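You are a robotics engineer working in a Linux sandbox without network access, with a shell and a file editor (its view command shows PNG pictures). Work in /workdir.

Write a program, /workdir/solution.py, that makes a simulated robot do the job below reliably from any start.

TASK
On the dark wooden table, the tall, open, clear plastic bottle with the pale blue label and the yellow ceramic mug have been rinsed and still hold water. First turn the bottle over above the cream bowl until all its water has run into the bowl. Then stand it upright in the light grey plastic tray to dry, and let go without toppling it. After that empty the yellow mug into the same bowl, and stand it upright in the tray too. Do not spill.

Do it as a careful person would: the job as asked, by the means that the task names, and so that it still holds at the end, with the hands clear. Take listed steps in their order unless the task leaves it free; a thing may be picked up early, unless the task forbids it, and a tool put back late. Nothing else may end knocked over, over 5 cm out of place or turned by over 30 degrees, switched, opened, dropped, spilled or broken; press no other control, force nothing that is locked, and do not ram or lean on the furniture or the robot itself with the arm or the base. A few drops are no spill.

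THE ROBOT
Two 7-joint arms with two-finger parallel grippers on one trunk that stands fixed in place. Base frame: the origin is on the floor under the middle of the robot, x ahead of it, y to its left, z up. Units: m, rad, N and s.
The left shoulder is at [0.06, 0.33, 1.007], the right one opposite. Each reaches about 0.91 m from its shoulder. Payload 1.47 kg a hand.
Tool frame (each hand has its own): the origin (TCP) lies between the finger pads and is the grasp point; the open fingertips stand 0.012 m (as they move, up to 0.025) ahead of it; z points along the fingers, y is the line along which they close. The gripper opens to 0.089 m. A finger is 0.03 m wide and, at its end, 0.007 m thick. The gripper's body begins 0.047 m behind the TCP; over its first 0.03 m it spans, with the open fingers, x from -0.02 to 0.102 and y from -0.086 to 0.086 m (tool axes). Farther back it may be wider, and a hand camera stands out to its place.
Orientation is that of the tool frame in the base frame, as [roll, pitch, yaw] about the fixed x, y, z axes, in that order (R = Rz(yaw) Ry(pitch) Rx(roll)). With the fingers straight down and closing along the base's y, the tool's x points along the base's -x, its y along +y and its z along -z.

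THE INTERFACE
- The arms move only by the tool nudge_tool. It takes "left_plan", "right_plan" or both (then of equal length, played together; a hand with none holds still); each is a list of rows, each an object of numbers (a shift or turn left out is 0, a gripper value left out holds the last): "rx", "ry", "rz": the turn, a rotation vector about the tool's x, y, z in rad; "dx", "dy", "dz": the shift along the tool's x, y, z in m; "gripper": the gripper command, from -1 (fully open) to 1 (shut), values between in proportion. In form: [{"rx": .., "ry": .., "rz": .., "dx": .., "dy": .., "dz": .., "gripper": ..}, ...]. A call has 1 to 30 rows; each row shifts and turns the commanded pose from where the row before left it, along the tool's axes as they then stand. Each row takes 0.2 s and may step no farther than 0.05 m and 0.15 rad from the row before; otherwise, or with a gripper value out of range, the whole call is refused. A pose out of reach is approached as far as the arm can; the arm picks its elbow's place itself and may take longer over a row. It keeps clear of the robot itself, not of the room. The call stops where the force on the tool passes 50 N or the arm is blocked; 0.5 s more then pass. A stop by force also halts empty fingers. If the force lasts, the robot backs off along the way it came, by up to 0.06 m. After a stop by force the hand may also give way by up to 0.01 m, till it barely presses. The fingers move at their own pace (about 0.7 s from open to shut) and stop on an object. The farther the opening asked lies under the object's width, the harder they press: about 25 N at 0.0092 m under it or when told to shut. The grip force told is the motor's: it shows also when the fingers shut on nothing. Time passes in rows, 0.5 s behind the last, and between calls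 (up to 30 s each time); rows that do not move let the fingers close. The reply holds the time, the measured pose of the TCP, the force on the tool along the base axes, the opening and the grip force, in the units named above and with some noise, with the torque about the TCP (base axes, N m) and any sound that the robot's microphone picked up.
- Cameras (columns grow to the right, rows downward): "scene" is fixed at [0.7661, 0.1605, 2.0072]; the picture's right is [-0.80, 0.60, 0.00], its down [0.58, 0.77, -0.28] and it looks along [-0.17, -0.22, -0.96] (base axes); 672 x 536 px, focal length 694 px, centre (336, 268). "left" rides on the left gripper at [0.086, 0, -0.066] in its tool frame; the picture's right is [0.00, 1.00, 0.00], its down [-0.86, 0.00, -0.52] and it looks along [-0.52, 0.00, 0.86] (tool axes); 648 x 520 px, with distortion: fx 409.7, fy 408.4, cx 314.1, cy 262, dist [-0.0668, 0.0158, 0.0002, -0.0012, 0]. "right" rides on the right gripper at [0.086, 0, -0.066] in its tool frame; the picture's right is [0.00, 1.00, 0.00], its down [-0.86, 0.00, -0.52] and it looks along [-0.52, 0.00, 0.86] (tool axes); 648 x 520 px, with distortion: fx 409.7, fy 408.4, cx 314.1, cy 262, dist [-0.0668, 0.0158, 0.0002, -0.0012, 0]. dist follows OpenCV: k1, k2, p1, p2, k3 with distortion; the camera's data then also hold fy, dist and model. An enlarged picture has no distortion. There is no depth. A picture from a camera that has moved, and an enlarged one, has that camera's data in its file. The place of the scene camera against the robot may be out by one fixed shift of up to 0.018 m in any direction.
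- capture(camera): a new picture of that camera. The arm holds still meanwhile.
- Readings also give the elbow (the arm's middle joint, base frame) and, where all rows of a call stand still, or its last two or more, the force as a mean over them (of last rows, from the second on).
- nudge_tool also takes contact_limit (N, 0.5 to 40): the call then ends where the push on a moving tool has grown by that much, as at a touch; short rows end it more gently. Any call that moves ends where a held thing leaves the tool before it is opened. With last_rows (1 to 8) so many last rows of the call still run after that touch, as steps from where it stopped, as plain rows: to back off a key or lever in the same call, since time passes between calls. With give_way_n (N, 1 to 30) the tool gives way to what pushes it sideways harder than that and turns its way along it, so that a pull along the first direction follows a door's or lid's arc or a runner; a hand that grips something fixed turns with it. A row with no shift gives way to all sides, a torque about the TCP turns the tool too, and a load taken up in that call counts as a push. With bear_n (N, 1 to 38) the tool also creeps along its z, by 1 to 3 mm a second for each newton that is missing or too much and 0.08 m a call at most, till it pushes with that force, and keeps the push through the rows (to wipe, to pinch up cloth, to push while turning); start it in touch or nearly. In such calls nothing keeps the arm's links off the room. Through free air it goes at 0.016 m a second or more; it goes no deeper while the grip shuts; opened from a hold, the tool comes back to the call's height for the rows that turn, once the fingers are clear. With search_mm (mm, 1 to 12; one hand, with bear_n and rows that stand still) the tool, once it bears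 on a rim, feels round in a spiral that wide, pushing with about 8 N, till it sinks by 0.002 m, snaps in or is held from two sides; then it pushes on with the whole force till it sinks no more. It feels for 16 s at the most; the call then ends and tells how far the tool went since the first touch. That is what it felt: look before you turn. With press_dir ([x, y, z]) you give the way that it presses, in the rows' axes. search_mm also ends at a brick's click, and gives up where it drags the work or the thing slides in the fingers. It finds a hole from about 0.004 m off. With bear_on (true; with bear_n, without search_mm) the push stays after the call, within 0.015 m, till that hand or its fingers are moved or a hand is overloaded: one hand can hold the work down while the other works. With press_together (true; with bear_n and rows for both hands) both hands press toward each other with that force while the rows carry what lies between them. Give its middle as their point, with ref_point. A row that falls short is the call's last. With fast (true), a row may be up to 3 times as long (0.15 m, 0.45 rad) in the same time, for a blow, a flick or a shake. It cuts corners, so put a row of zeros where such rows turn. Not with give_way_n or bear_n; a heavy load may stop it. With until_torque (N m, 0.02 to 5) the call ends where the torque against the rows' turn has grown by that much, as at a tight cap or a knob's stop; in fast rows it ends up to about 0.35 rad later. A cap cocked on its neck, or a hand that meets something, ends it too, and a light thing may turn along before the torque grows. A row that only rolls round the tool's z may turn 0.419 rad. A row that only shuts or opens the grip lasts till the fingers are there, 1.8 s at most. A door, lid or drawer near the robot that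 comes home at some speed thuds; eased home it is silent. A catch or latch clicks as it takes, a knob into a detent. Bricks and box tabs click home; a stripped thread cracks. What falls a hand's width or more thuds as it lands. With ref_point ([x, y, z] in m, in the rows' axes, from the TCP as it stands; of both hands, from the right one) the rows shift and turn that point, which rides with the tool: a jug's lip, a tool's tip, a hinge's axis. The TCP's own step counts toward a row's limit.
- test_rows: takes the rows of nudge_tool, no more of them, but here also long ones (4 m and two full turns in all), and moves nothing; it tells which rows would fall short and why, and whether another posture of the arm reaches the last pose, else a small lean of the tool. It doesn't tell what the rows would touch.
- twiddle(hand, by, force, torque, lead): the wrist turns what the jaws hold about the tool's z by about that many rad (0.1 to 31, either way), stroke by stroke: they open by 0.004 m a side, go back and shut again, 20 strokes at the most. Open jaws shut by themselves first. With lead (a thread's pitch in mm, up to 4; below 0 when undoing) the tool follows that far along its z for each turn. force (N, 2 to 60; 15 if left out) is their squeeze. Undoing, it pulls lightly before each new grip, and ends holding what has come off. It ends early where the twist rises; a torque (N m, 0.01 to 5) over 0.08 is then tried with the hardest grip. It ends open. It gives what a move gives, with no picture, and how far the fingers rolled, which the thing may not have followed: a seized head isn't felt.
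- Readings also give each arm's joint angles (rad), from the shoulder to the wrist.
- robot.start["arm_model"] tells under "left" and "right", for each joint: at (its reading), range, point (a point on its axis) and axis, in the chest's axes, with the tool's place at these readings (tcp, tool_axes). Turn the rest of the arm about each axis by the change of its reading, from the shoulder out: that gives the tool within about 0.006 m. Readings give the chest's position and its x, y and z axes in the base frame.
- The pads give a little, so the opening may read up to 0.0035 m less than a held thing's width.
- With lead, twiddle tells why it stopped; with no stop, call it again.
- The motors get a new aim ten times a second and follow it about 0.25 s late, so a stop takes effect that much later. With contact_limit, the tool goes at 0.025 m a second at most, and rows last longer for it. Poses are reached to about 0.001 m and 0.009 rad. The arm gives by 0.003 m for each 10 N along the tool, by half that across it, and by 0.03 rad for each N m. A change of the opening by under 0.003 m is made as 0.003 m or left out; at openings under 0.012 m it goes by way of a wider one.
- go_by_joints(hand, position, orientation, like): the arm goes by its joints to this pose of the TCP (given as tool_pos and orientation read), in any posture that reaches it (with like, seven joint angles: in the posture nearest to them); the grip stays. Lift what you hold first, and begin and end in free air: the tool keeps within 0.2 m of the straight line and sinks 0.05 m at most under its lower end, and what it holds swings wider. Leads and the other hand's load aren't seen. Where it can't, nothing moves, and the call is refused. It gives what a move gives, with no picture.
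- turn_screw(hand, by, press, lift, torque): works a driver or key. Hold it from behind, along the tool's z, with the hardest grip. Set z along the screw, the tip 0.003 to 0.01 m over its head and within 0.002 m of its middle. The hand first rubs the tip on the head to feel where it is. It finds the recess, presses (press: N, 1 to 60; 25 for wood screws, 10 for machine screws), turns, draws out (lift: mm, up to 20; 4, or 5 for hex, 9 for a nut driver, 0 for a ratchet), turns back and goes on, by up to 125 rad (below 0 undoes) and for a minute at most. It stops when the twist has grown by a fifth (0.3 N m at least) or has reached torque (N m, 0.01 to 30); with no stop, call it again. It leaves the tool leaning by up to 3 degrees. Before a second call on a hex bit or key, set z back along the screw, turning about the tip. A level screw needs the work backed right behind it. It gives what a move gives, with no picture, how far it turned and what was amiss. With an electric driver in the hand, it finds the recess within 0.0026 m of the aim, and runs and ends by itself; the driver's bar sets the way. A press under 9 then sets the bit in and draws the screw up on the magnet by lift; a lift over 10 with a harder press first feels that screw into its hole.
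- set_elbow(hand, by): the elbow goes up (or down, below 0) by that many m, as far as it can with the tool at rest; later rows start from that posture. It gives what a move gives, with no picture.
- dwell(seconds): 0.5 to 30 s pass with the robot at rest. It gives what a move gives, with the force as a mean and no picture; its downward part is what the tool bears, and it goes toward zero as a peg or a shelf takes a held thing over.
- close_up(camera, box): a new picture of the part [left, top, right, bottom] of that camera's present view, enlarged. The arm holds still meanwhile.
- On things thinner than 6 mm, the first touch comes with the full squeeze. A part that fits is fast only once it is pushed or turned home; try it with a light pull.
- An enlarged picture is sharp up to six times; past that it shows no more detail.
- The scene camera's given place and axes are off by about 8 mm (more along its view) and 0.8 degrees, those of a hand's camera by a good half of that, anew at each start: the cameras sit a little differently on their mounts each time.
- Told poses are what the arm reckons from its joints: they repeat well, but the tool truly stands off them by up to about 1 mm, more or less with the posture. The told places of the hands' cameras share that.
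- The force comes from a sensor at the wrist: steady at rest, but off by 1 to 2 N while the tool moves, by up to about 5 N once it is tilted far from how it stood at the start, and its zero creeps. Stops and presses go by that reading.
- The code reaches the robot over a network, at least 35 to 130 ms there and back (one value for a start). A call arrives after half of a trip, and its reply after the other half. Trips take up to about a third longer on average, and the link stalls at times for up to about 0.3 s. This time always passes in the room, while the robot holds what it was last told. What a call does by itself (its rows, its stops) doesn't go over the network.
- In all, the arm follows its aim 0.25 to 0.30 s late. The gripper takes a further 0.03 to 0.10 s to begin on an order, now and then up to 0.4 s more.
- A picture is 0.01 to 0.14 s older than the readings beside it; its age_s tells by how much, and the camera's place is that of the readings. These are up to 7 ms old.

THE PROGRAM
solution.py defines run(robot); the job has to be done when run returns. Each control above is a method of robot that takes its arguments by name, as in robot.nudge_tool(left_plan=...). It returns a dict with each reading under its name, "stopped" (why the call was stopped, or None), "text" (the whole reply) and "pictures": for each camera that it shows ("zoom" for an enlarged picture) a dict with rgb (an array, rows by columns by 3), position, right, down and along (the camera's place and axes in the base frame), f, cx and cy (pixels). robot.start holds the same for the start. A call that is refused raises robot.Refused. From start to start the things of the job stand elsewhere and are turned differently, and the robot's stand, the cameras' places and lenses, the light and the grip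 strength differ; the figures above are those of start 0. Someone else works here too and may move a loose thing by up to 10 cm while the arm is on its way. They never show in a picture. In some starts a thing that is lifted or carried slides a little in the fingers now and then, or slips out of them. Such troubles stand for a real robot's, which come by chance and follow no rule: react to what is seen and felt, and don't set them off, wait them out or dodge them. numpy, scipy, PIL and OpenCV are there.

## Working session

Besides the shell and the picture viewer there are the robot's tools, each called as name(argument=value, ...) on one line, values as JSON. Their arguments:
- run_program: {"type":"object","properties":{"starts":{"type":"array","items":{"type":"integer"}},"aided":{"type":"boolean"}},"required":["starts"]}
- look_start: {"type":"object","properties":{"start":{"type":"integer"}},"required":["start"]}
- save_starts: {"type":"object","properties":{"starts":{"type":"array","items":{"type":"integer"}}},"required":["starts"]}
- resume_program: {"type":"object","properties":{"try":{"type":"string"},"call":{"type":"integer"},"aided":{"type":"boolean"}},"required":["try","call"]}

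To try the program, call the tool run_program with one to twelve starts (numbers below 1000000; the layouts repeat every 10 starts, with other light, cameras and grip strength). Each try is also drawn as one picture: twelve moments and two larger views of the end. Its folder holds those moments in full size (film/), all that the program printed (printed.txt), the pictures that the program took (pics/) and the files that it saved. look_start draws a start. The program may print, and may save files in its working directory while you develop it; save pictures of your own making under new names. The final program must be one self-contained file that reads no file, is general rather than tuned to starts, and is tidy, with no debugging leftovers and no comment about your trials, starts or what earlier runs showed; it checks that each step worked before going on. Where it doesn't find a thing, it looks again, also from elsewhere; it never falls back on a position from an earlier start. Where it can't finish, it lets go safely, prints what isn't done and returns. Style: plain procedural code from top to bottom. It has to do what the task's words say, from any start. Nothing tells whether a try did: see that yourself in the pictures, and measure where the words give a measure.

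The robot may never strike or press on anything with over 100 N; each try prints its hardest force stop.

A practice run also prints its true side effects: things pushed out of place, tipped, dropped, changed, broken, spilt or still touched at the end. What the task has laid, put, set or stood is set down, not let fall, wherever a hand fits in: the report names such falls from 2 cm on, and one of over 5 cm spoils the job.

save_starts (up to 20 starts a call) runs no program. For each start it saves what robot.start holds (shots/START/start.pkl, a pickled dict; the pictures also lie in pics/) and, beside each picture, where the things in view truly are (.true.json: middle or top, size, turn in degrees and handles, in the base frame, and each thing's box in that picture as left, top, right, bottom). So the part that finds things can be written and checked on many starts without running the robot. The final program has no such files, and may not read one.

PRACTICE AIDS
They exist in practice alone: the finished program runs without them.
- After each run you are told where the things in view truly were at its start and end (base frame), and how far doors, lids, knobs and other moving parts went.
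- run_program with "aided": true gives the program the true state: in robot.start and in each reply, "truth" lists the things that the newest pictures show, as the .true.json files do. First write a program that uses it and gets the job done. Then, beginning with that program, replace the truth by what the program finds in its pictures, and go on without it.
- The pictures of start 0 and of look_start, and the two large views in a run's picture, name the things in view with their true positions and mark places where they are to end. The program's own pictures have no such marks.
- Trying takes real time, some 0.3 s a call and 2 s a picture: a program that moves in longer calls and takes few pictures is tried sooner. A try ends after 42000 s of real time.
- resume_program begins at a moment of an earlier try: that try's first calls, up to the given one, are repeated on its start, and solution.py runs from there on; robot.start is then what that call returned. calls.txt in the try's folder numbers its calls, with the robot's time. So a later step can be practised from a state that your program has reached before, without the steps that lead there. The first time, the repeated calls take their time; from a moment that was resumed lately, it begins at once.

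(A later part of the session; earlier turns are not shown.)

```bash
cd /workdir; ls; ls dev; wc -l solution.py dev/p*.py; cat dev/build.sh
```

```text
dev
pics
runs
shots
solution.py
start0
view
build.sh
dbg.py
e1.py
e2.py
e3.py
e4.py
ends.py
fault.py
final_016.py
fitshape.py
good_012.py
kin.py
lib.py
maps.py
mkfault.py
modes.py
off.py
old_p2_b.py
old_p3_a.py
old_p3_b.py
old_p5_a.py
old_p5_b.py
oldprof.py
p1_geom.py
p2_move.py
p3_see.py
p4_plan.py
p5_act.py
sheet.py
sim.py
summ.py
t1.py
t10.py
t11.py
t12.py
t13.py
t14.py
t2.py
t20.py
t21.py
t22.py
t23.py
t24.py
t25.py
t26.py
t27.py
t28.py
t29.py
t3.py
t30.py
t31.py
t32.py
t33.py
t34.py
t35.py
t36.py
t37.py
t38.py
t4.py
t5.py
t6.py
t7.py
t8.py
t9.py
watch.py
  1159 solution.py
   232 dev/p1_geom.py
    85 dev/p2_move.py
   341 dev/p3_see.py
   192 dev/p4_plan.py
   307 dev/p5_act.py
  2316 total
#!/bin/bash
# build.sh [dbg]
cd /workdir/dev
python - "$@" <<'PY'
import sys
parts=[open(f).read().strip('\n') for f in ['p1_geom.py','p2_move.py','p3_see.py','p4_plan.py','p5_act.py']]
if sys.argv[1:]: parts+= [open(a+'.py').read() for a in sys.argv[1:]]
else: parts=['\n'.join(l for l in p.split('\n') if 'world["debug"]' not in l) for p in parts]
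open('/workdir/solution.py','w').write('\n\n\n'.join(parts)+'\n')
PY
```

```bash
cd /workdir/dev; cat p5_act.py
```

```text
# ---------------------------------------------------------------- keeping track of the things

def sight(world, name, first="scene"):
    """A thing's place (or None) by one camera after the other, and the views that it took."""
    views, known = [], world["things"].get(name)
    area = REACH_AREA if known is None else [(middle - 0.12, middle + 0.12) for middle in known[:2, 3]]
    for camera in dict.fromkeys((first, "scene") + HANDS):
        views.append(look(world, camera))
        place = agreed_place(world, views, name, area)
        if place is not None and known is not None and apart(place, known) < 0.012:
            break
    return place, views


def locate(world, name, first="scene"):
    """Bring a thing's place up to date; search the whole table, and from other spots, if need be."""
    place, views = sight(world, name, first)
    if place is None:
        place = agreed_place(world, views, name, REACH_AREA)
    for hand, swing in [(hand, swing) for swing in (0.5, -0.5) for hand in HANDS if at_home(world, hand)]:
        if place is None:
            move(world, hand, raised(home_pose(hand), 0.04) @ frame(rotation=turn([swing, -0.2, 0])))
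            place = agreed_place(world, [look(world, hand)], name, REACH_AREA)
            move(world, hand, home_pose(hand))
    if place is None:
        raise Trouble(f"the {name} is not seen standing on the table")
    if name not in GRIP or name not in world["things"] or shifted(name, place, world["things"][name]):
        world["things"][name] = place


def follow_moves(world):
    """Find those things anew that are plainly not where they were."""
    view = look(world, "scene")
    for name, known in world["things"].items():
        if name not in world["held"].values() and share_in_view(view, name, known) > 0.8:
            sure, pose = recognise(view, name, known)
            if sure < 0.5 or shifted(name, pose, known):
                place = sight(world, name)[0]
                if place is not None and shifted(name, place, known):
                    world["things"][name] = place


def survey(world, phase=0.0):
    """Calibrate the cameras, find the things of the job and map all else that stands on the table."""
    series = []
    for hand in HANDS:
        go_home(world, hand)
    for hand in HANDS:
        series.append([])
        for shift in np.vstack([circle(0.05, 0.0, 3) @ turn(phase * UP) @ turn([0, 0.55, 0]), [0, 0, 0]]):
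            move(world, hand, home_pose(hand) @ frame(shift))
            series[-1].append(look(world, hand))
        calibrate_hand_camera(world, hand, series[-1])
    views = [neighbours[-1] for neighbours in series]
    for name in COLOUR:
        place = agreed_place(world, views, name, REACH_AREA)
        if place is not None:
            world["things"][name] = place
    views.append(look(world, "scene"))
    calibrate_scene_camera(world, views[-1])
    for name in COLOUR:
        if name not in world["things"]:
            locate(world, name)
    map_clutter(world, series, views)


def look_at_hold(world, hand):
    view = look(world, hand, masked=[OTHER[hand]])
    return slide_seen(view, world["held"][hand], tool_pose(world, hand), world["hold"])


def check_hold(world, hand):
    """Look whether the held vessel still sits in the fingers as it is thought to."""
    name, seen = world["held"][hand], look_at_hold(world, hand)
    if seen:
        sag, pitch = seen[0] - world["sag at grasp"], seen[1] if abs(seen[1]) > 0.18 else 0.0
        if pitch or abs(sag) > SLIDE[name][0]:
            world["hold"] = frame(rotation=turn([0, pitch, 0])) @ backed(world["hold"], sag)
            raise Trouble(f"the {name} slid in the fingers")


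def fit_to_go_on(world, name):
    """Whether the held vessel is empty, or else sits well enough in the fingers to be poured."""
    return name in world["poured"] or np.linalg.inv(world["hold"])[2, 3] - GRIP[name][0] < SLIDE[name][1]


def in_tray(world, name):
    position = (np.linalg.inv(world["things"]["tray"]) @ world["things"][name])[:2, 3]
    return (np.abs(position) < TRAY_HALF - PROFILE[name][0][0]).all()


def water_rose(world, name):
    """Whether the water in the bowl has been seen to rise by this vessel's; None while the bowl is hidden."""
    if name in world["levels"]:
        return True
    for camera in ("scene",) + HANDS:
        view = look(world, camera)
        sure, pose = recognise(view, "bowl", world["things"]["bowl"])
        if sure > 0.7 and share_in_view(view, "bowl", pose) > 0.8:
            level = water_level(view, pose)
            if level > max(world["levels"].values(), default=0.0) + 0.0015:
                world["levels"][name] = level
            return name in world["levels"]
    return None


def bare_spots(world, camera, name):
    """Free spots of bare wood between the arms, the handiest first."""
    view, spots = look(world, camera), spots_in((0.45, 0.8), (-0.15, 0.151), 0.03)
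    bare = sample(np.float32(bare_wood(view)), project(view, spots[:, None] + circle(0.05, 0.0, 16))).min(1) > 0.5
    spots = spots[bare & (cv2.dilate(height_map(world, [name]), disc(0.05))[cells(spots)] == 0)]
    return spots[np.argsort(np.linalg.norm(spots - [0.6, 0.0, TABLE_Z], axis=1))]


# ---------------------------------------------------------------- the steps of the job

def go_home(world, hand):
    """Take the hand to where it waits, with the elbow swung outward: from there the wrist stays high in a grasp."""
    arm = world["arms"][hand]
    move(world, hand, plan_home(world, hand), 0.2, 0.6)
    now, wanted = forward(arm, np.array([joints_of(world, hand), rest_joints(arm, hand)]))[1][:, 3, 2]
    if abs(wanted - now) > 0.005:
        world["reading"] = world["robot"].set_elbow(hand=hand, by=float(wanted - now))


def let_go(world, hand):
    """Open the fingers, draw the hand back and take it to where it waits."""
    set_fingers(world, hand, -1.0)
    way = plan_retreat(world, hand)
    move(world, hand, way[:4], 0.07)
    move(world, hand, way[4:])
    go_home(world, hand)


def right_vessel(world, hand):
    """Turn the held vessel upright, and raise it to the height at which it is carried."""
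    vessel = tool_pose(world, hand) @ world["hold"]
    swing = np.cross(vessel[:3, 2], UP)
    standing = frame(vessel[:3, 3], turn(swing * tilt_of(vessel) / max(np.linalg.norm(swing), 1e-6)) @ vessel[:3, :3])
    tool = at_height(standing, TABLE_Z + CARRY) @ np.linalg.inv(world["hold"])
    tool[:2, 3] = tool_pose(world, hand)[:2, 3]
    move(world, hand, tool, 0.08)


def approach(world, hand, name, stages, camera="scene"):
    """Go toward a thing stage by stage, as long as it stays where it was. Returns its place as last seen."""
    planned = world["things"][name]
    for stage in stages:
        move(world, hand, stage)
        place, views = sight(world, name, camera)
        if place is None and max(share_in_view(view, name, planned) for view in views) > 0.6:
            raise Trouble(f"the {name} is not where it was")
        if place is not None and shifted(name, place, planned):
            world["things"][name] = place
            raise Trouble(f"the {name} has been moved")
    return planned if place is None else place


def pick_up(world, hand, name):
    """Take the vessel from the side, aiming anew by the hand's camera on the last stretch, and lift it."""
    way, yaw = plan_grasp(world, hand, name)
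    approach(world, hand, name, (way[:10], way[10:16]))
    stage = way[16:]
    for gaps in ((STAND_OFF, 0.06), (0.06, 0.0)):
        world["things"][name] = approach(world, hand, name, [stage], hand)
        stage = backed(grip_pose(name, world["things"][name], yaw), np.array(gaps))
    move(world, hand, stage, 0.07)
    set_fingers(world, hand, 1.0)
    if not grips(world, hand, name):
        raise Trouble(f"the fingers did not close on the {name}")
    world["held"][hand], world["hold"] = name, np.linalg.inv(stage[-1]) @ world["things"][name]
    seen = look_at_hold(world, hand)
    world["sag at grasp"] = seen[0] if seen else 0.0
    right_vessel(world, hand)


def pour(world, hand, name):
    """Carry the vessel to the bowl, tip it slowly, let it drain and right it."""
    check_hold(world, hand)
    follow_moves(world)
    locate(world, "bowl", OTHER[hand])
    way, poses, tilts = plan_pour(world, hand, name, world["hold"])
    early, flowing = tilts < FLOW[name][0] - 0.2, tilts < FLOW[name][1]
    approach(world, hand, "bowl", (way[:7], way[7:]))
    check_hold(world, hand)
    approach(world, hand, "bowl", [poses[early]])
    move(world, hand, poses[flowing & ~early], 0.05, 0.13)
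    move(world, hand, poses[~flowing], 0.08, 0.3)
    nudge(world, hand, [{}] * 15)
    world["poured"].append(name)
    move(world, hand, poses[::-1])


def set_down(world, hand, name, place):
    """Lower the held vessel from above its place until it stands, and let go. An early touch is felt for twice."""
    goal = place @ np.linalg.inv(world["hold"])
    move(world, hand, raised(goal, 0.04), 0.08)
    early = lower_to_touch(world, hand) - goal[2, 3]
    if early > 0.008:
        move(world, hand, raised(tool_pose(world, hand), 0.008), 0.03)
        early = lower_to_touch(world, hand) - goal[2, 3]
    if early > 0.022:
        world["hold"] = backed(world["hold"], early)
        raise Trouble(f"the {name} met something above its place")
    world["things"][world["held"].pop(hand)] = place
    let_go(world, hand)


def stand_in_tray(world, hand, name):
    """Carry the vessel to the tray; from there the bowl is in sight. If its water has not risen, pour once more."""
    follow_moves(world)
    way, place = plan_set_down(world, hand, name, world["hold"], *tray_spots(world, name))
    approach(world, hand, "tray", (way[:8], way[8:]))
    check_hold(world, hand)
    if world["poured"].count(name) == 1 and water_rose(world, name) is False:
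        pour(world, hand, name)
    else:
        set_down(world, hand, name, place)


def put_aside(world, hand, name, taker):
    """Stand the held vessel where it stood, or on bare wood; where the taker's hand, if one is named, can get at it."""
    former = [] if taker else [world["things"][name][:3, 3]]
    for spot in former + list(bare_spots(world, OTHER[hand], name)[:20]):
        try:
            way, place = plan_set_down(world, hand, name, world["hold"], spot[None], np.zeros(1))
            if taker:
                plan_grasp(dict(world, things={**world["things"], name: place}, held={}), taker, name, test=False)
        except OutOfReach:
            continue
        move(world, hand, way)
        return set_down(world, hand, name, place)
    raise OutOfReach(f"there is no spot at which to put the {name} down")


def free_hand(world, hand, taker=None):
    """See to it that a hand is empty and out of the way."""
    if hand in world["held"]:
        right_vessel(world, hand)
        put_aside(world, hand, world["held"][hand], taker)
    elif not at_home(world, hand):
        let_go(world, hand)


def empty_and_stand(world, name):
    """Work on a vessel until it is seen standing empty in the tray. After a trouble, go on from how things are."""
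    hand = "left" if world["things"][name][1, 3] > 0.03 else "right"
    world["standing"].discard(name)
    for attempt in range(ATTEMPTS):
        try:
            free_hand(world, OTHER[hand], taker=hand)
            if hand in world["held"] and fit_to_go_on(world, name):
                right_vessel(world, hand)
            else:
                free_hand(world, hand)
                if attempt % 5 == 4:
                    survey(world, phase=attempt)
                follow_moves(world)
                locate(world, name)
                if name in world["poured"] and in_tray(world, name):
                    water_rose(world, name)
                    world["standing"].add(name)
                    return
                pick_up(world, hand, name)
            if name not in world["poured"]:
                pour(world, hand, name)
            stand_in_tray(world, hand, name)
        except OutOfReach:
            hand = OTHER[hand]
        except (Trouble, world["robot"].Refused) as trouble:
            print("Trying again:", trouble)
    raise Trouble(f"no attempt with the {name} succeeded")


def report(world):
    for name in GRIP:
        if name in world["levels"]:
            print(f"Done: the {name} is emptied into the bowl.")
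        elif name in world["poured"]:
            print(f"Not sure: the {name} was tipped over the bowl, but the water there was not seen to rise.")
        else:
            print(f"Not done: the {name} is not emptied.")
        if name in world["standing"]:
            print(f"Done: the {name} stands in the tray.")
        else:
            print(f"Not done: the {name} does not stand in the tray.")


def run(robot):
    world = {"robot": robot, "reading": robot.start, "arms": {hand: arm_model(robot.start, hand) for hand in HANDS},
             "mount": {camera: np.eye(4) for camera in HANDS + ("scene",)}, "wood": {},
             "things": {}, "clutter": np.zeros(MAP_SHAPE, np.float32),
             "held": {}, "hold": None, "sag at grasp": 0.0, "poured": [], "levels": {}, "standing": set()}
    try:
        survey(world)
        empty_and_stand(world, "bottle")
        empty_and_stand(world, "mug")
        # The bottle has to be standing still, now that the mug has been put beside it.
        empty_and_stand(world, "bottle")
    except (Trouble, robot.Refused) as trouble:
        print("Giving up:", trouble)
        for hand in HANDS * 2:
            try:
                free_hand(world, hand)
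            except (Trouble, robot.Refused) as hindrance:
                print(f"While freeing the {hand} hand:", hindrance)
    report(world)
```

```bash
cd /workdir/dev; cat p1_geom.py p2_move.py
```

```text
"""Empty the bottle and then the mug into the bowl, and stand each of them in the tray.

The cameras find the four things of the job by their colour and outline, and map how high all else stands.
Each way of an arm is picked from many, by the room that it leaves and by the arm's reach. What is known is kept
in one dict, world; poses are 4 x 4 matrices in the base frame, in m and rad.
"""

import cv2
import numpy as np
from scipy.optimize import least_squares
from scipy.spatial.transform import Rotation

TABLE_Z = 0.95
UP = np.array([0.0, 0.0, 1.0])
HANDS = ("left", "right")
OTHER = {"left": "right", "right": "left"}
FULL_OPENING = 0.089
REST = np.array([1.15, -1.1, -0.4, 2.05, -0.85, 1.15, 0.45])  # joint angles with the elbow swung outward
TRAVEL_Z = TABLE_Z + 0.36
ATTEMPTS = 18

# Round things, as (radius, height) from the foot to the top.
PROFILE = {
    "bottle": [(0.0305, 0.0), (0.0315, 0.003), (0.0315, 0.157), (0.0285, 0.166), (0.0145, 0.189), (0.016, 0.198),
               (0.015, 0.218)],
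    "mug": [(0.035, 0.0), (0.037, 0.005), (0.039, 0.092), (0.037, 0.095)],
    "bowl": [(0.03, 0.0), (0.051, 0.014), (0.058, 0.032), (0.065, 0.053), (0.064, 0.056)],
}
HANDLE = [(0.039, 0.022), (0.066, 0.026), (0.078, 0.042), (0.078, 0.07), (0.068, 0.085), (0.039, 0.085)]
TRAY_HALF = np.array([0.1165, 0.082])
TRAY_HEIGHT, TRAY_FLOOR, TRAY_CORNER, TRAY_TAPER = 0.035, 0.004, 0.018, 0.018
NECK_RING = (0.016, 0.197)

# How each vessel is held (height of the grip, dip of the fingers, how far the grip stays short
# of the axis), and the tilts at which it begins to pour, has all but run out, and drains.
GRIP = {"bottle": (0.10, 0.10, 0.0), "mug": (0.066, 0.30, 0.004)}
FLOW = {"bottle": np.radians([80, 125, 155]), "mug": np.radians([55, 100, 120])}
# The least slide in the fingers that the hand's camera can tell, and the most with which a vessel is still poured.
SLIDE = {"bottle": (0.01, 0.03), "mug": (0.005, 0.011)}


class Trouble(Exception):
    """A step did not work."""


class OutOfReach(Trouble):
    """An arm has no clear way to do a step."""


# ---------------------------------------------------------------- geometry

def turn(vector):
    """Rotation matrices for rotation vectors."""
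    vector = np.array(vector, float)
    return Rotation.from_rotvec(vector.reshape(-1, 3)).as_matrix().reshape(vector.shape + (3,))


def turn_vector(matrix):
    return Rotation.from_matrix(matrix.reshape(-1, 3, 3)).as_rotvec().reshape(matrix.shape[:-1])


def frame(position=(0, 0, 0), rotation=np.eye(3)):
    """4 x 4 poses; positions and rotations may be stacked."""
    position = np.asarray(position, float)
    pose = np.zeros(np.broadcast_shapes(position.shape[:-1], rotation.shape[:-2]) + (4, 4))
    pose[..., :3, :3], pose[..., :3, 3], pose[..., 3, 3] = rotation, position, 1.0
    return pose


def upright(position, yaw):
    return frame(position, turn(np.multiply.outer(yaw, UP)))


def raised(pose, by):
    return frame(np.multiply.outer(by, UP)) @ pose


def at_height(pose, z):
    return raised(pose, z - pose[..., 2, 3])


def backed(pose, by):
    return pose @ frame(np.multiply.outer(by, -UP))


def carried(pose, points):
    """Points given in the frame of a pose, in the base frame."""
    return points @ np.swapaxes(pose[..., :3, :3], -1, -2) + pose[..., None, :3, 3]


def heading(vector):
    return np.arctan2(vector[..., 1], vector[..., 0])


def apart(pose, other):
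    return np.linalg.norm(pose[..., :2, 3] - other[..., :2, 3], axis=-1)


def tilt_of(pose):
    return np.arccos(np.clip(pose[2, 2], -1, 1))


def shifted(name, pose, other):
    """Whether two poses of a thing differ by more than the cameras may err."""
    turned = name == "tray" and abs(np.sin(heading(pose[:3, 0]) - heading(other[:3, 0]))) > 0.1
    return turned or apart(pose, other) > (0.02 if name in GRIP else 0.015)


def wrapped(angle):
    return (angle + np.pi) % (2 * np.pi) - np.pi


def blend(start, end, share):
    """The poses at the given shares of the way from start to end."""
    start, end, share = start[..., None, :, :], end[..., None, :, :], np.asarray(share)[:, None]
    swing = turn_vector(np.swapaxes(start[..., :3, :3], -1, -2) @ end[..., :3, :3])
    position = start[..., :3, 3] + share * (end[..., :3, 3] - start[..., :3, 3])
    return frame(position, start[..., :3, :3] @ turn(share * swing))


def leg(start, end, steps):
    return blend(start, end, np.arange(1, steps + 1) / steps)


def through(start, *stops):
    """Routes from a pose through stops, each given with its number of steps."""
    poses = np.broadcast_arrays(start, *[pose for pose, _ in stops])
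    return np.concatenate([leg(a, b, steps) for a, b, (_, steps) in zip(poses, poses[1:], stops)], -3)


def level_hand(position, yaw, dip):
    """A tool pose with the camera on top and the fingers dipping a little below the level."""
    along_x = np.array([[0.0, 0, 1], [0, -1, 0], [1, 0, 0]])
    return upright(position, yaw) @ frame(rotation=turn([0, dip, 0]) @ along_x)


# ---------------------------------------------------------------- shapes

def circle(radius, height, count):
    angle = np.linspace(0, 2 * np.pi, count, endpoint=False)
    return np.column_stack([radius * np.cos(angle), radius * np.sin(angle), np.full(count, height)])


BALL = np.vstack([circle(np.cos(angle), np.sin(angle), 10) for angle in np.linspace(-1.3, 1.3, 6)])


def box(*spans, step=0.012):
    """Points on the faces of a box."""
    lines = [np.linspace(low, high, int(np.ceil((high - low) / step)) + 1) for low, high in spans]
    points = np.stack(np.meshgrid(*lines), -1).reshape(-1, 3)
    return points[(np.isclose(points, points.min(0)) | np.isclose(points, points.max(0))).any(1)]


def vessel_points(name):
    radius, height = np.array(PROFILE[name]).T
    points = [circle(np.interp(z, height, radius), z, 20) for z in np.linspace(0, height[-1], 14)]
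    points.append(circle(radius[0] / 2, 0.0, 8))
    if name == "mug":
        points += [np.linspace([a[0], y, a[1]], [b[0], y, b[1]], 4)
                   for a, b in zip(HANDLE, HANDLE[1:]) for y in (-0.006, 0.006)]
    return np.vstack(points)


def hand_parts(opening):
    """The convex parts of a hand, as points in its tool frame."""
    finger = box((-0.015, 0.015), (opening / 2, opening / 2 + 0.012), (-0.04, 0.041 - 0.32 * opening))
    lever = box((-0.008, 0.008), (0.04, 0.06 + 0.3 * opening), (-0.09, -0.045))
    return [finger, finger * [1, -1, 1], lever, lever * [1, -1, 1],
            box((-0.027, 0.027), (-0.051, 0.051), (-0.1, -0.047), step=0.018),
            box((-0.036, 0.036), (-0.052, 0.052), (-0.18, -0.1), step=0.022),
            box((-0.056, -0.03), (-0.017, 0.017), (-0.122, -0.083), step=0.014),
            box((0.07, 0.11), (-0.014, 0.014), (-0.1, -0.066), step=0.014),
            np.vstack([circle(0.04, z, 12) for z in np.linspace(-0.29, -0.19, 6)])]


# ---------------------------------------------------------------- the arms

def arm_model(start, hand):
    model = {key: np.array(value, float) for key, value in start["arm_model"][hand].items()}
    chest = frame(start["chest position"], np.array(start["chest axes"]).T)
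    model["point"] = carried(chest, model["point"])
    model["axis"] = model["axis"] @ chest[:3, :3].T / np.linalg.norm(model["axis"], axis=1)[:, None]
    model["tool"] = chest @ frame(model["tcp"], turn(turn_vector(model["tool_axes"].T)))
    return model


def forward(arm, joints):
    """The tool's pose, and a point and the direction of each joint's axis."""
    motion, points, axes = frame(np.zeros(joints.shape[:-1] + (3,))), [], []
    for i, (point, axis) in enumerate(zip(arm["point"], arm["axis"])):
        points.append(motion[..., :3, :3] @ point + motion[..., :3, 3])
        axes.append(motion[..., :3, :3] @ axis)
        rotation = turn((joints[..., i, None] - arm["at"][i]) * axis)
        motion = motion @ frame(point - rotation @ point, rotation)
    return motion @ arm["tool"], np.stack(points, -2), np.stack(axes, -2)


def rehearse(arm, joints, paths):
    """The joint angles along each of many tool paths, and how far the tool misses each path."""
    joints = np.broadcast_to(joints, (len(paths), 7))
    track, miss = [], np.zeros(len(paths))
    for goal in np.swapaxes(paths, 0, 1):
        for _ in range(4):
            tool, points, axes = forward(arm, joints)
            error = np.hstack([goal[:, :3, 3] - tool[:, :3, 3],
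                               0.3 * turn_vector(goal[:, :3, :3] @ np.swapaxes(tool[:, :3, :3], 1, 2))])
            effect = np.concatenate([np.cross(axes, tool[:, None, :3, 3] - points), 0.3 * axes], 2)
            normal = np.swapaxes(effect, 1, 2) @ effect + 1e-4 * np.eye(6)
            step = (effect @ np.linalg.solve(normal, error[..., None]))[..., 0]
            joints = joints + step / np.maximum(1.0, np.abs(step).max(1, keepdims=True) / 0.25)
        track.append(joints)
        miss = np.maximum(miss, np.linalg.norm(error, axis=1))
    return np.stack(track, 1), miss


def joint_room(arm, track):
    """The least angle that is left, on each track, to a joint's limit or to a straight elbow."""
    low, high = arm["range"].T.copy()
    low[3] = 0.55
    return np.minimum(track - low, high - track).min((1, 2))


def arm_balls(arm, joints):
    """The middles and radii of balls that cover the arm from the elbow to the wrist."""
    _, points, axes = forward(arm, joints)
    elbow, wrist = points[..., 3, :], points[..., 5, :]
    forearm = axes[..., 4, :] * np.sign(((wrist - elbow) * axes[..., 4, :]).sum(-1, keepdims=True))
    middles = [elbow] + [wrist - back * forearm for back in (0.3, 0.22, 0.15, 0.08)]
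    middles += [wrist + side * axes[..., 5, :] for side in (-0.035, 0.035)]
    return np.stack(middles, -2), np.array([0.08, 0.065, 0.06, 0.075, 0.08, 0.05, 0.05])


# ---------------------------------------------------------------- moving

def tool_pose(world, hand):
    reading = world["reading"]
    return frame(reading[hand + "_tool_pos"], Rotation.from_euler("xyz", reading[hand + "_orientation"]).as_matrix())


def joints_of(world, hand):
    return np.array(world["reading"][hand + "_joint angles"])


def rows_between(poses):
    steps = np.linalg.inv(poses[:-1]) @ poses[1:]
    values = np.hstack([steps[:, :3, 3], turn_vector(steps[:, :3, :3])])
    return [dict(zip(("dx", "dy", "dz", "rx", "ry", "rz"), map(float, row))) for row in values]


def paced(poses, speed, spin):
    """One pose for each row of a smooth run through the given ones, at so many m and rad a second."""
    steps = np.linalg.inv(poses[:-1]) @ poses[1:]
    seconds = np.maximum(np.linalg.norm(steps[:, :3, 3], axis=1) / speed,
                         np.linalg.norm(turn_vector(steps[:, :3, :3]), axis=1) / spin)
    clock = np.concatenate([[0.0], np.cumsum(seconds + 1e-6)])
    pace = np.convolve(np.ones(int(np.ceil(clock[-1] / 0.2))), np.ones(3))
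    places = np.interp(np.cumsum(pace) / pace.sum() * clock[-1], clock, np.arange(len(poses)))
    indices = np.minimum(places.astype(int), len(poses) - 2)
    return np.array([blend(poses[i], poses[i + 1], [place - i])[0] for i, place in zip(indices, places)])


def grips(world, hand, name):
    """Whether the fingers stand as far apart as the vessel's body is wide."""
    return abs(world["reading"][hand + "_opening"] + 0.003 - 2 * np.max(PROFILE[name], 0)[0]) < 0.008


def feel_hold(world, hand):
    """Notice by the opening when the held vessel has left the fingers, or the bottle hangs by its neck."""
    name, sag = world["held"][hand], NECK_RING[1] - np.linalg.inv(world["hold"])[2, 3]
    if world["reading"][hand + "_opening"] < 0.015:
        raise Trouble(f"the {world['held'].pop(hand)} slipped out of the fingers")
    if name == "bottle" and not grips(world, hand, name) and sag > 0.03:
        world["hold"] = backed(world["hold"], sag)
        raise Trouble("the bottle slid down to its neck")


def nudge(world, hand, rows, **options):
    """Play rows and tell why they were stopped, if they were."""
    world["reading"] = world["robot"].nudge_tool(**{hand + "_plan": rows}, **options)
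    stopped = world["reading"]["stopped"]
    if stopped:
        world["reading"] = world["robot"].dwell(seconds=0.5)
    if hand in world["held"]:
        feel_hold(world, hand)
    return stopped


def set_fingers(world, hand, command):
    nudge(world, hand, [{"gripper": command}, {}, {}])


def move(world, hand, path, speed=0.15, spin=0.5):
    """Go through free air along a path, or to a single pose."""
    poses = paced(np.concatenate([tool_pose(world, hand)[None], path.reshape(-1, 4, 4)]), speed, spin)
    for part in np.array_split(poses, int(np.ceil(len(poses) / 30))):
        stopped = nudge(world, hand, rows_between(np.concatenate([tool_pose(world, hand)[None], part])))
        error = np.linalg.inv(tool_pose(world, hand)) @ part[-1]
        if stopped or np.linalg.norm(error[:3, 3]) > 0.008 or np.linalg.norm(turn_vector(error[:3, :3])) > 0.06:
            raise Trouble(f"the {hand} hand did not get through: {stopped or 'it fell short'}")


def lower_to_touch(world, hand):
    """Go straight down, slowly, until something bears the hand or its load. Returns the tool's height there."""
    for _ in range(3):
        if nudge(world, hand, rows_between(raised(tool_pose(world, hand), -0.0015 * np.arange(21))), contact_limit=4):
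            return tool_pose(world, hand)[2, 3]
    raise Trouble(f"the {hand} hand met nothing to set its load on")


def home_pose(hand):
    """Where a hand waits: above the table's near edge, with its camera on the table."""
    side, yaw = {"left": (0.33, -0.12), "right": (-0.29, 0.45)}[hand]
    return level_hand([0.42, side, 1.36], yaw, 0.5)


def at_home(world, hand):
    return np.allclose(tool_pose(world, hand), home_pose(hand), atol=0.02)
```

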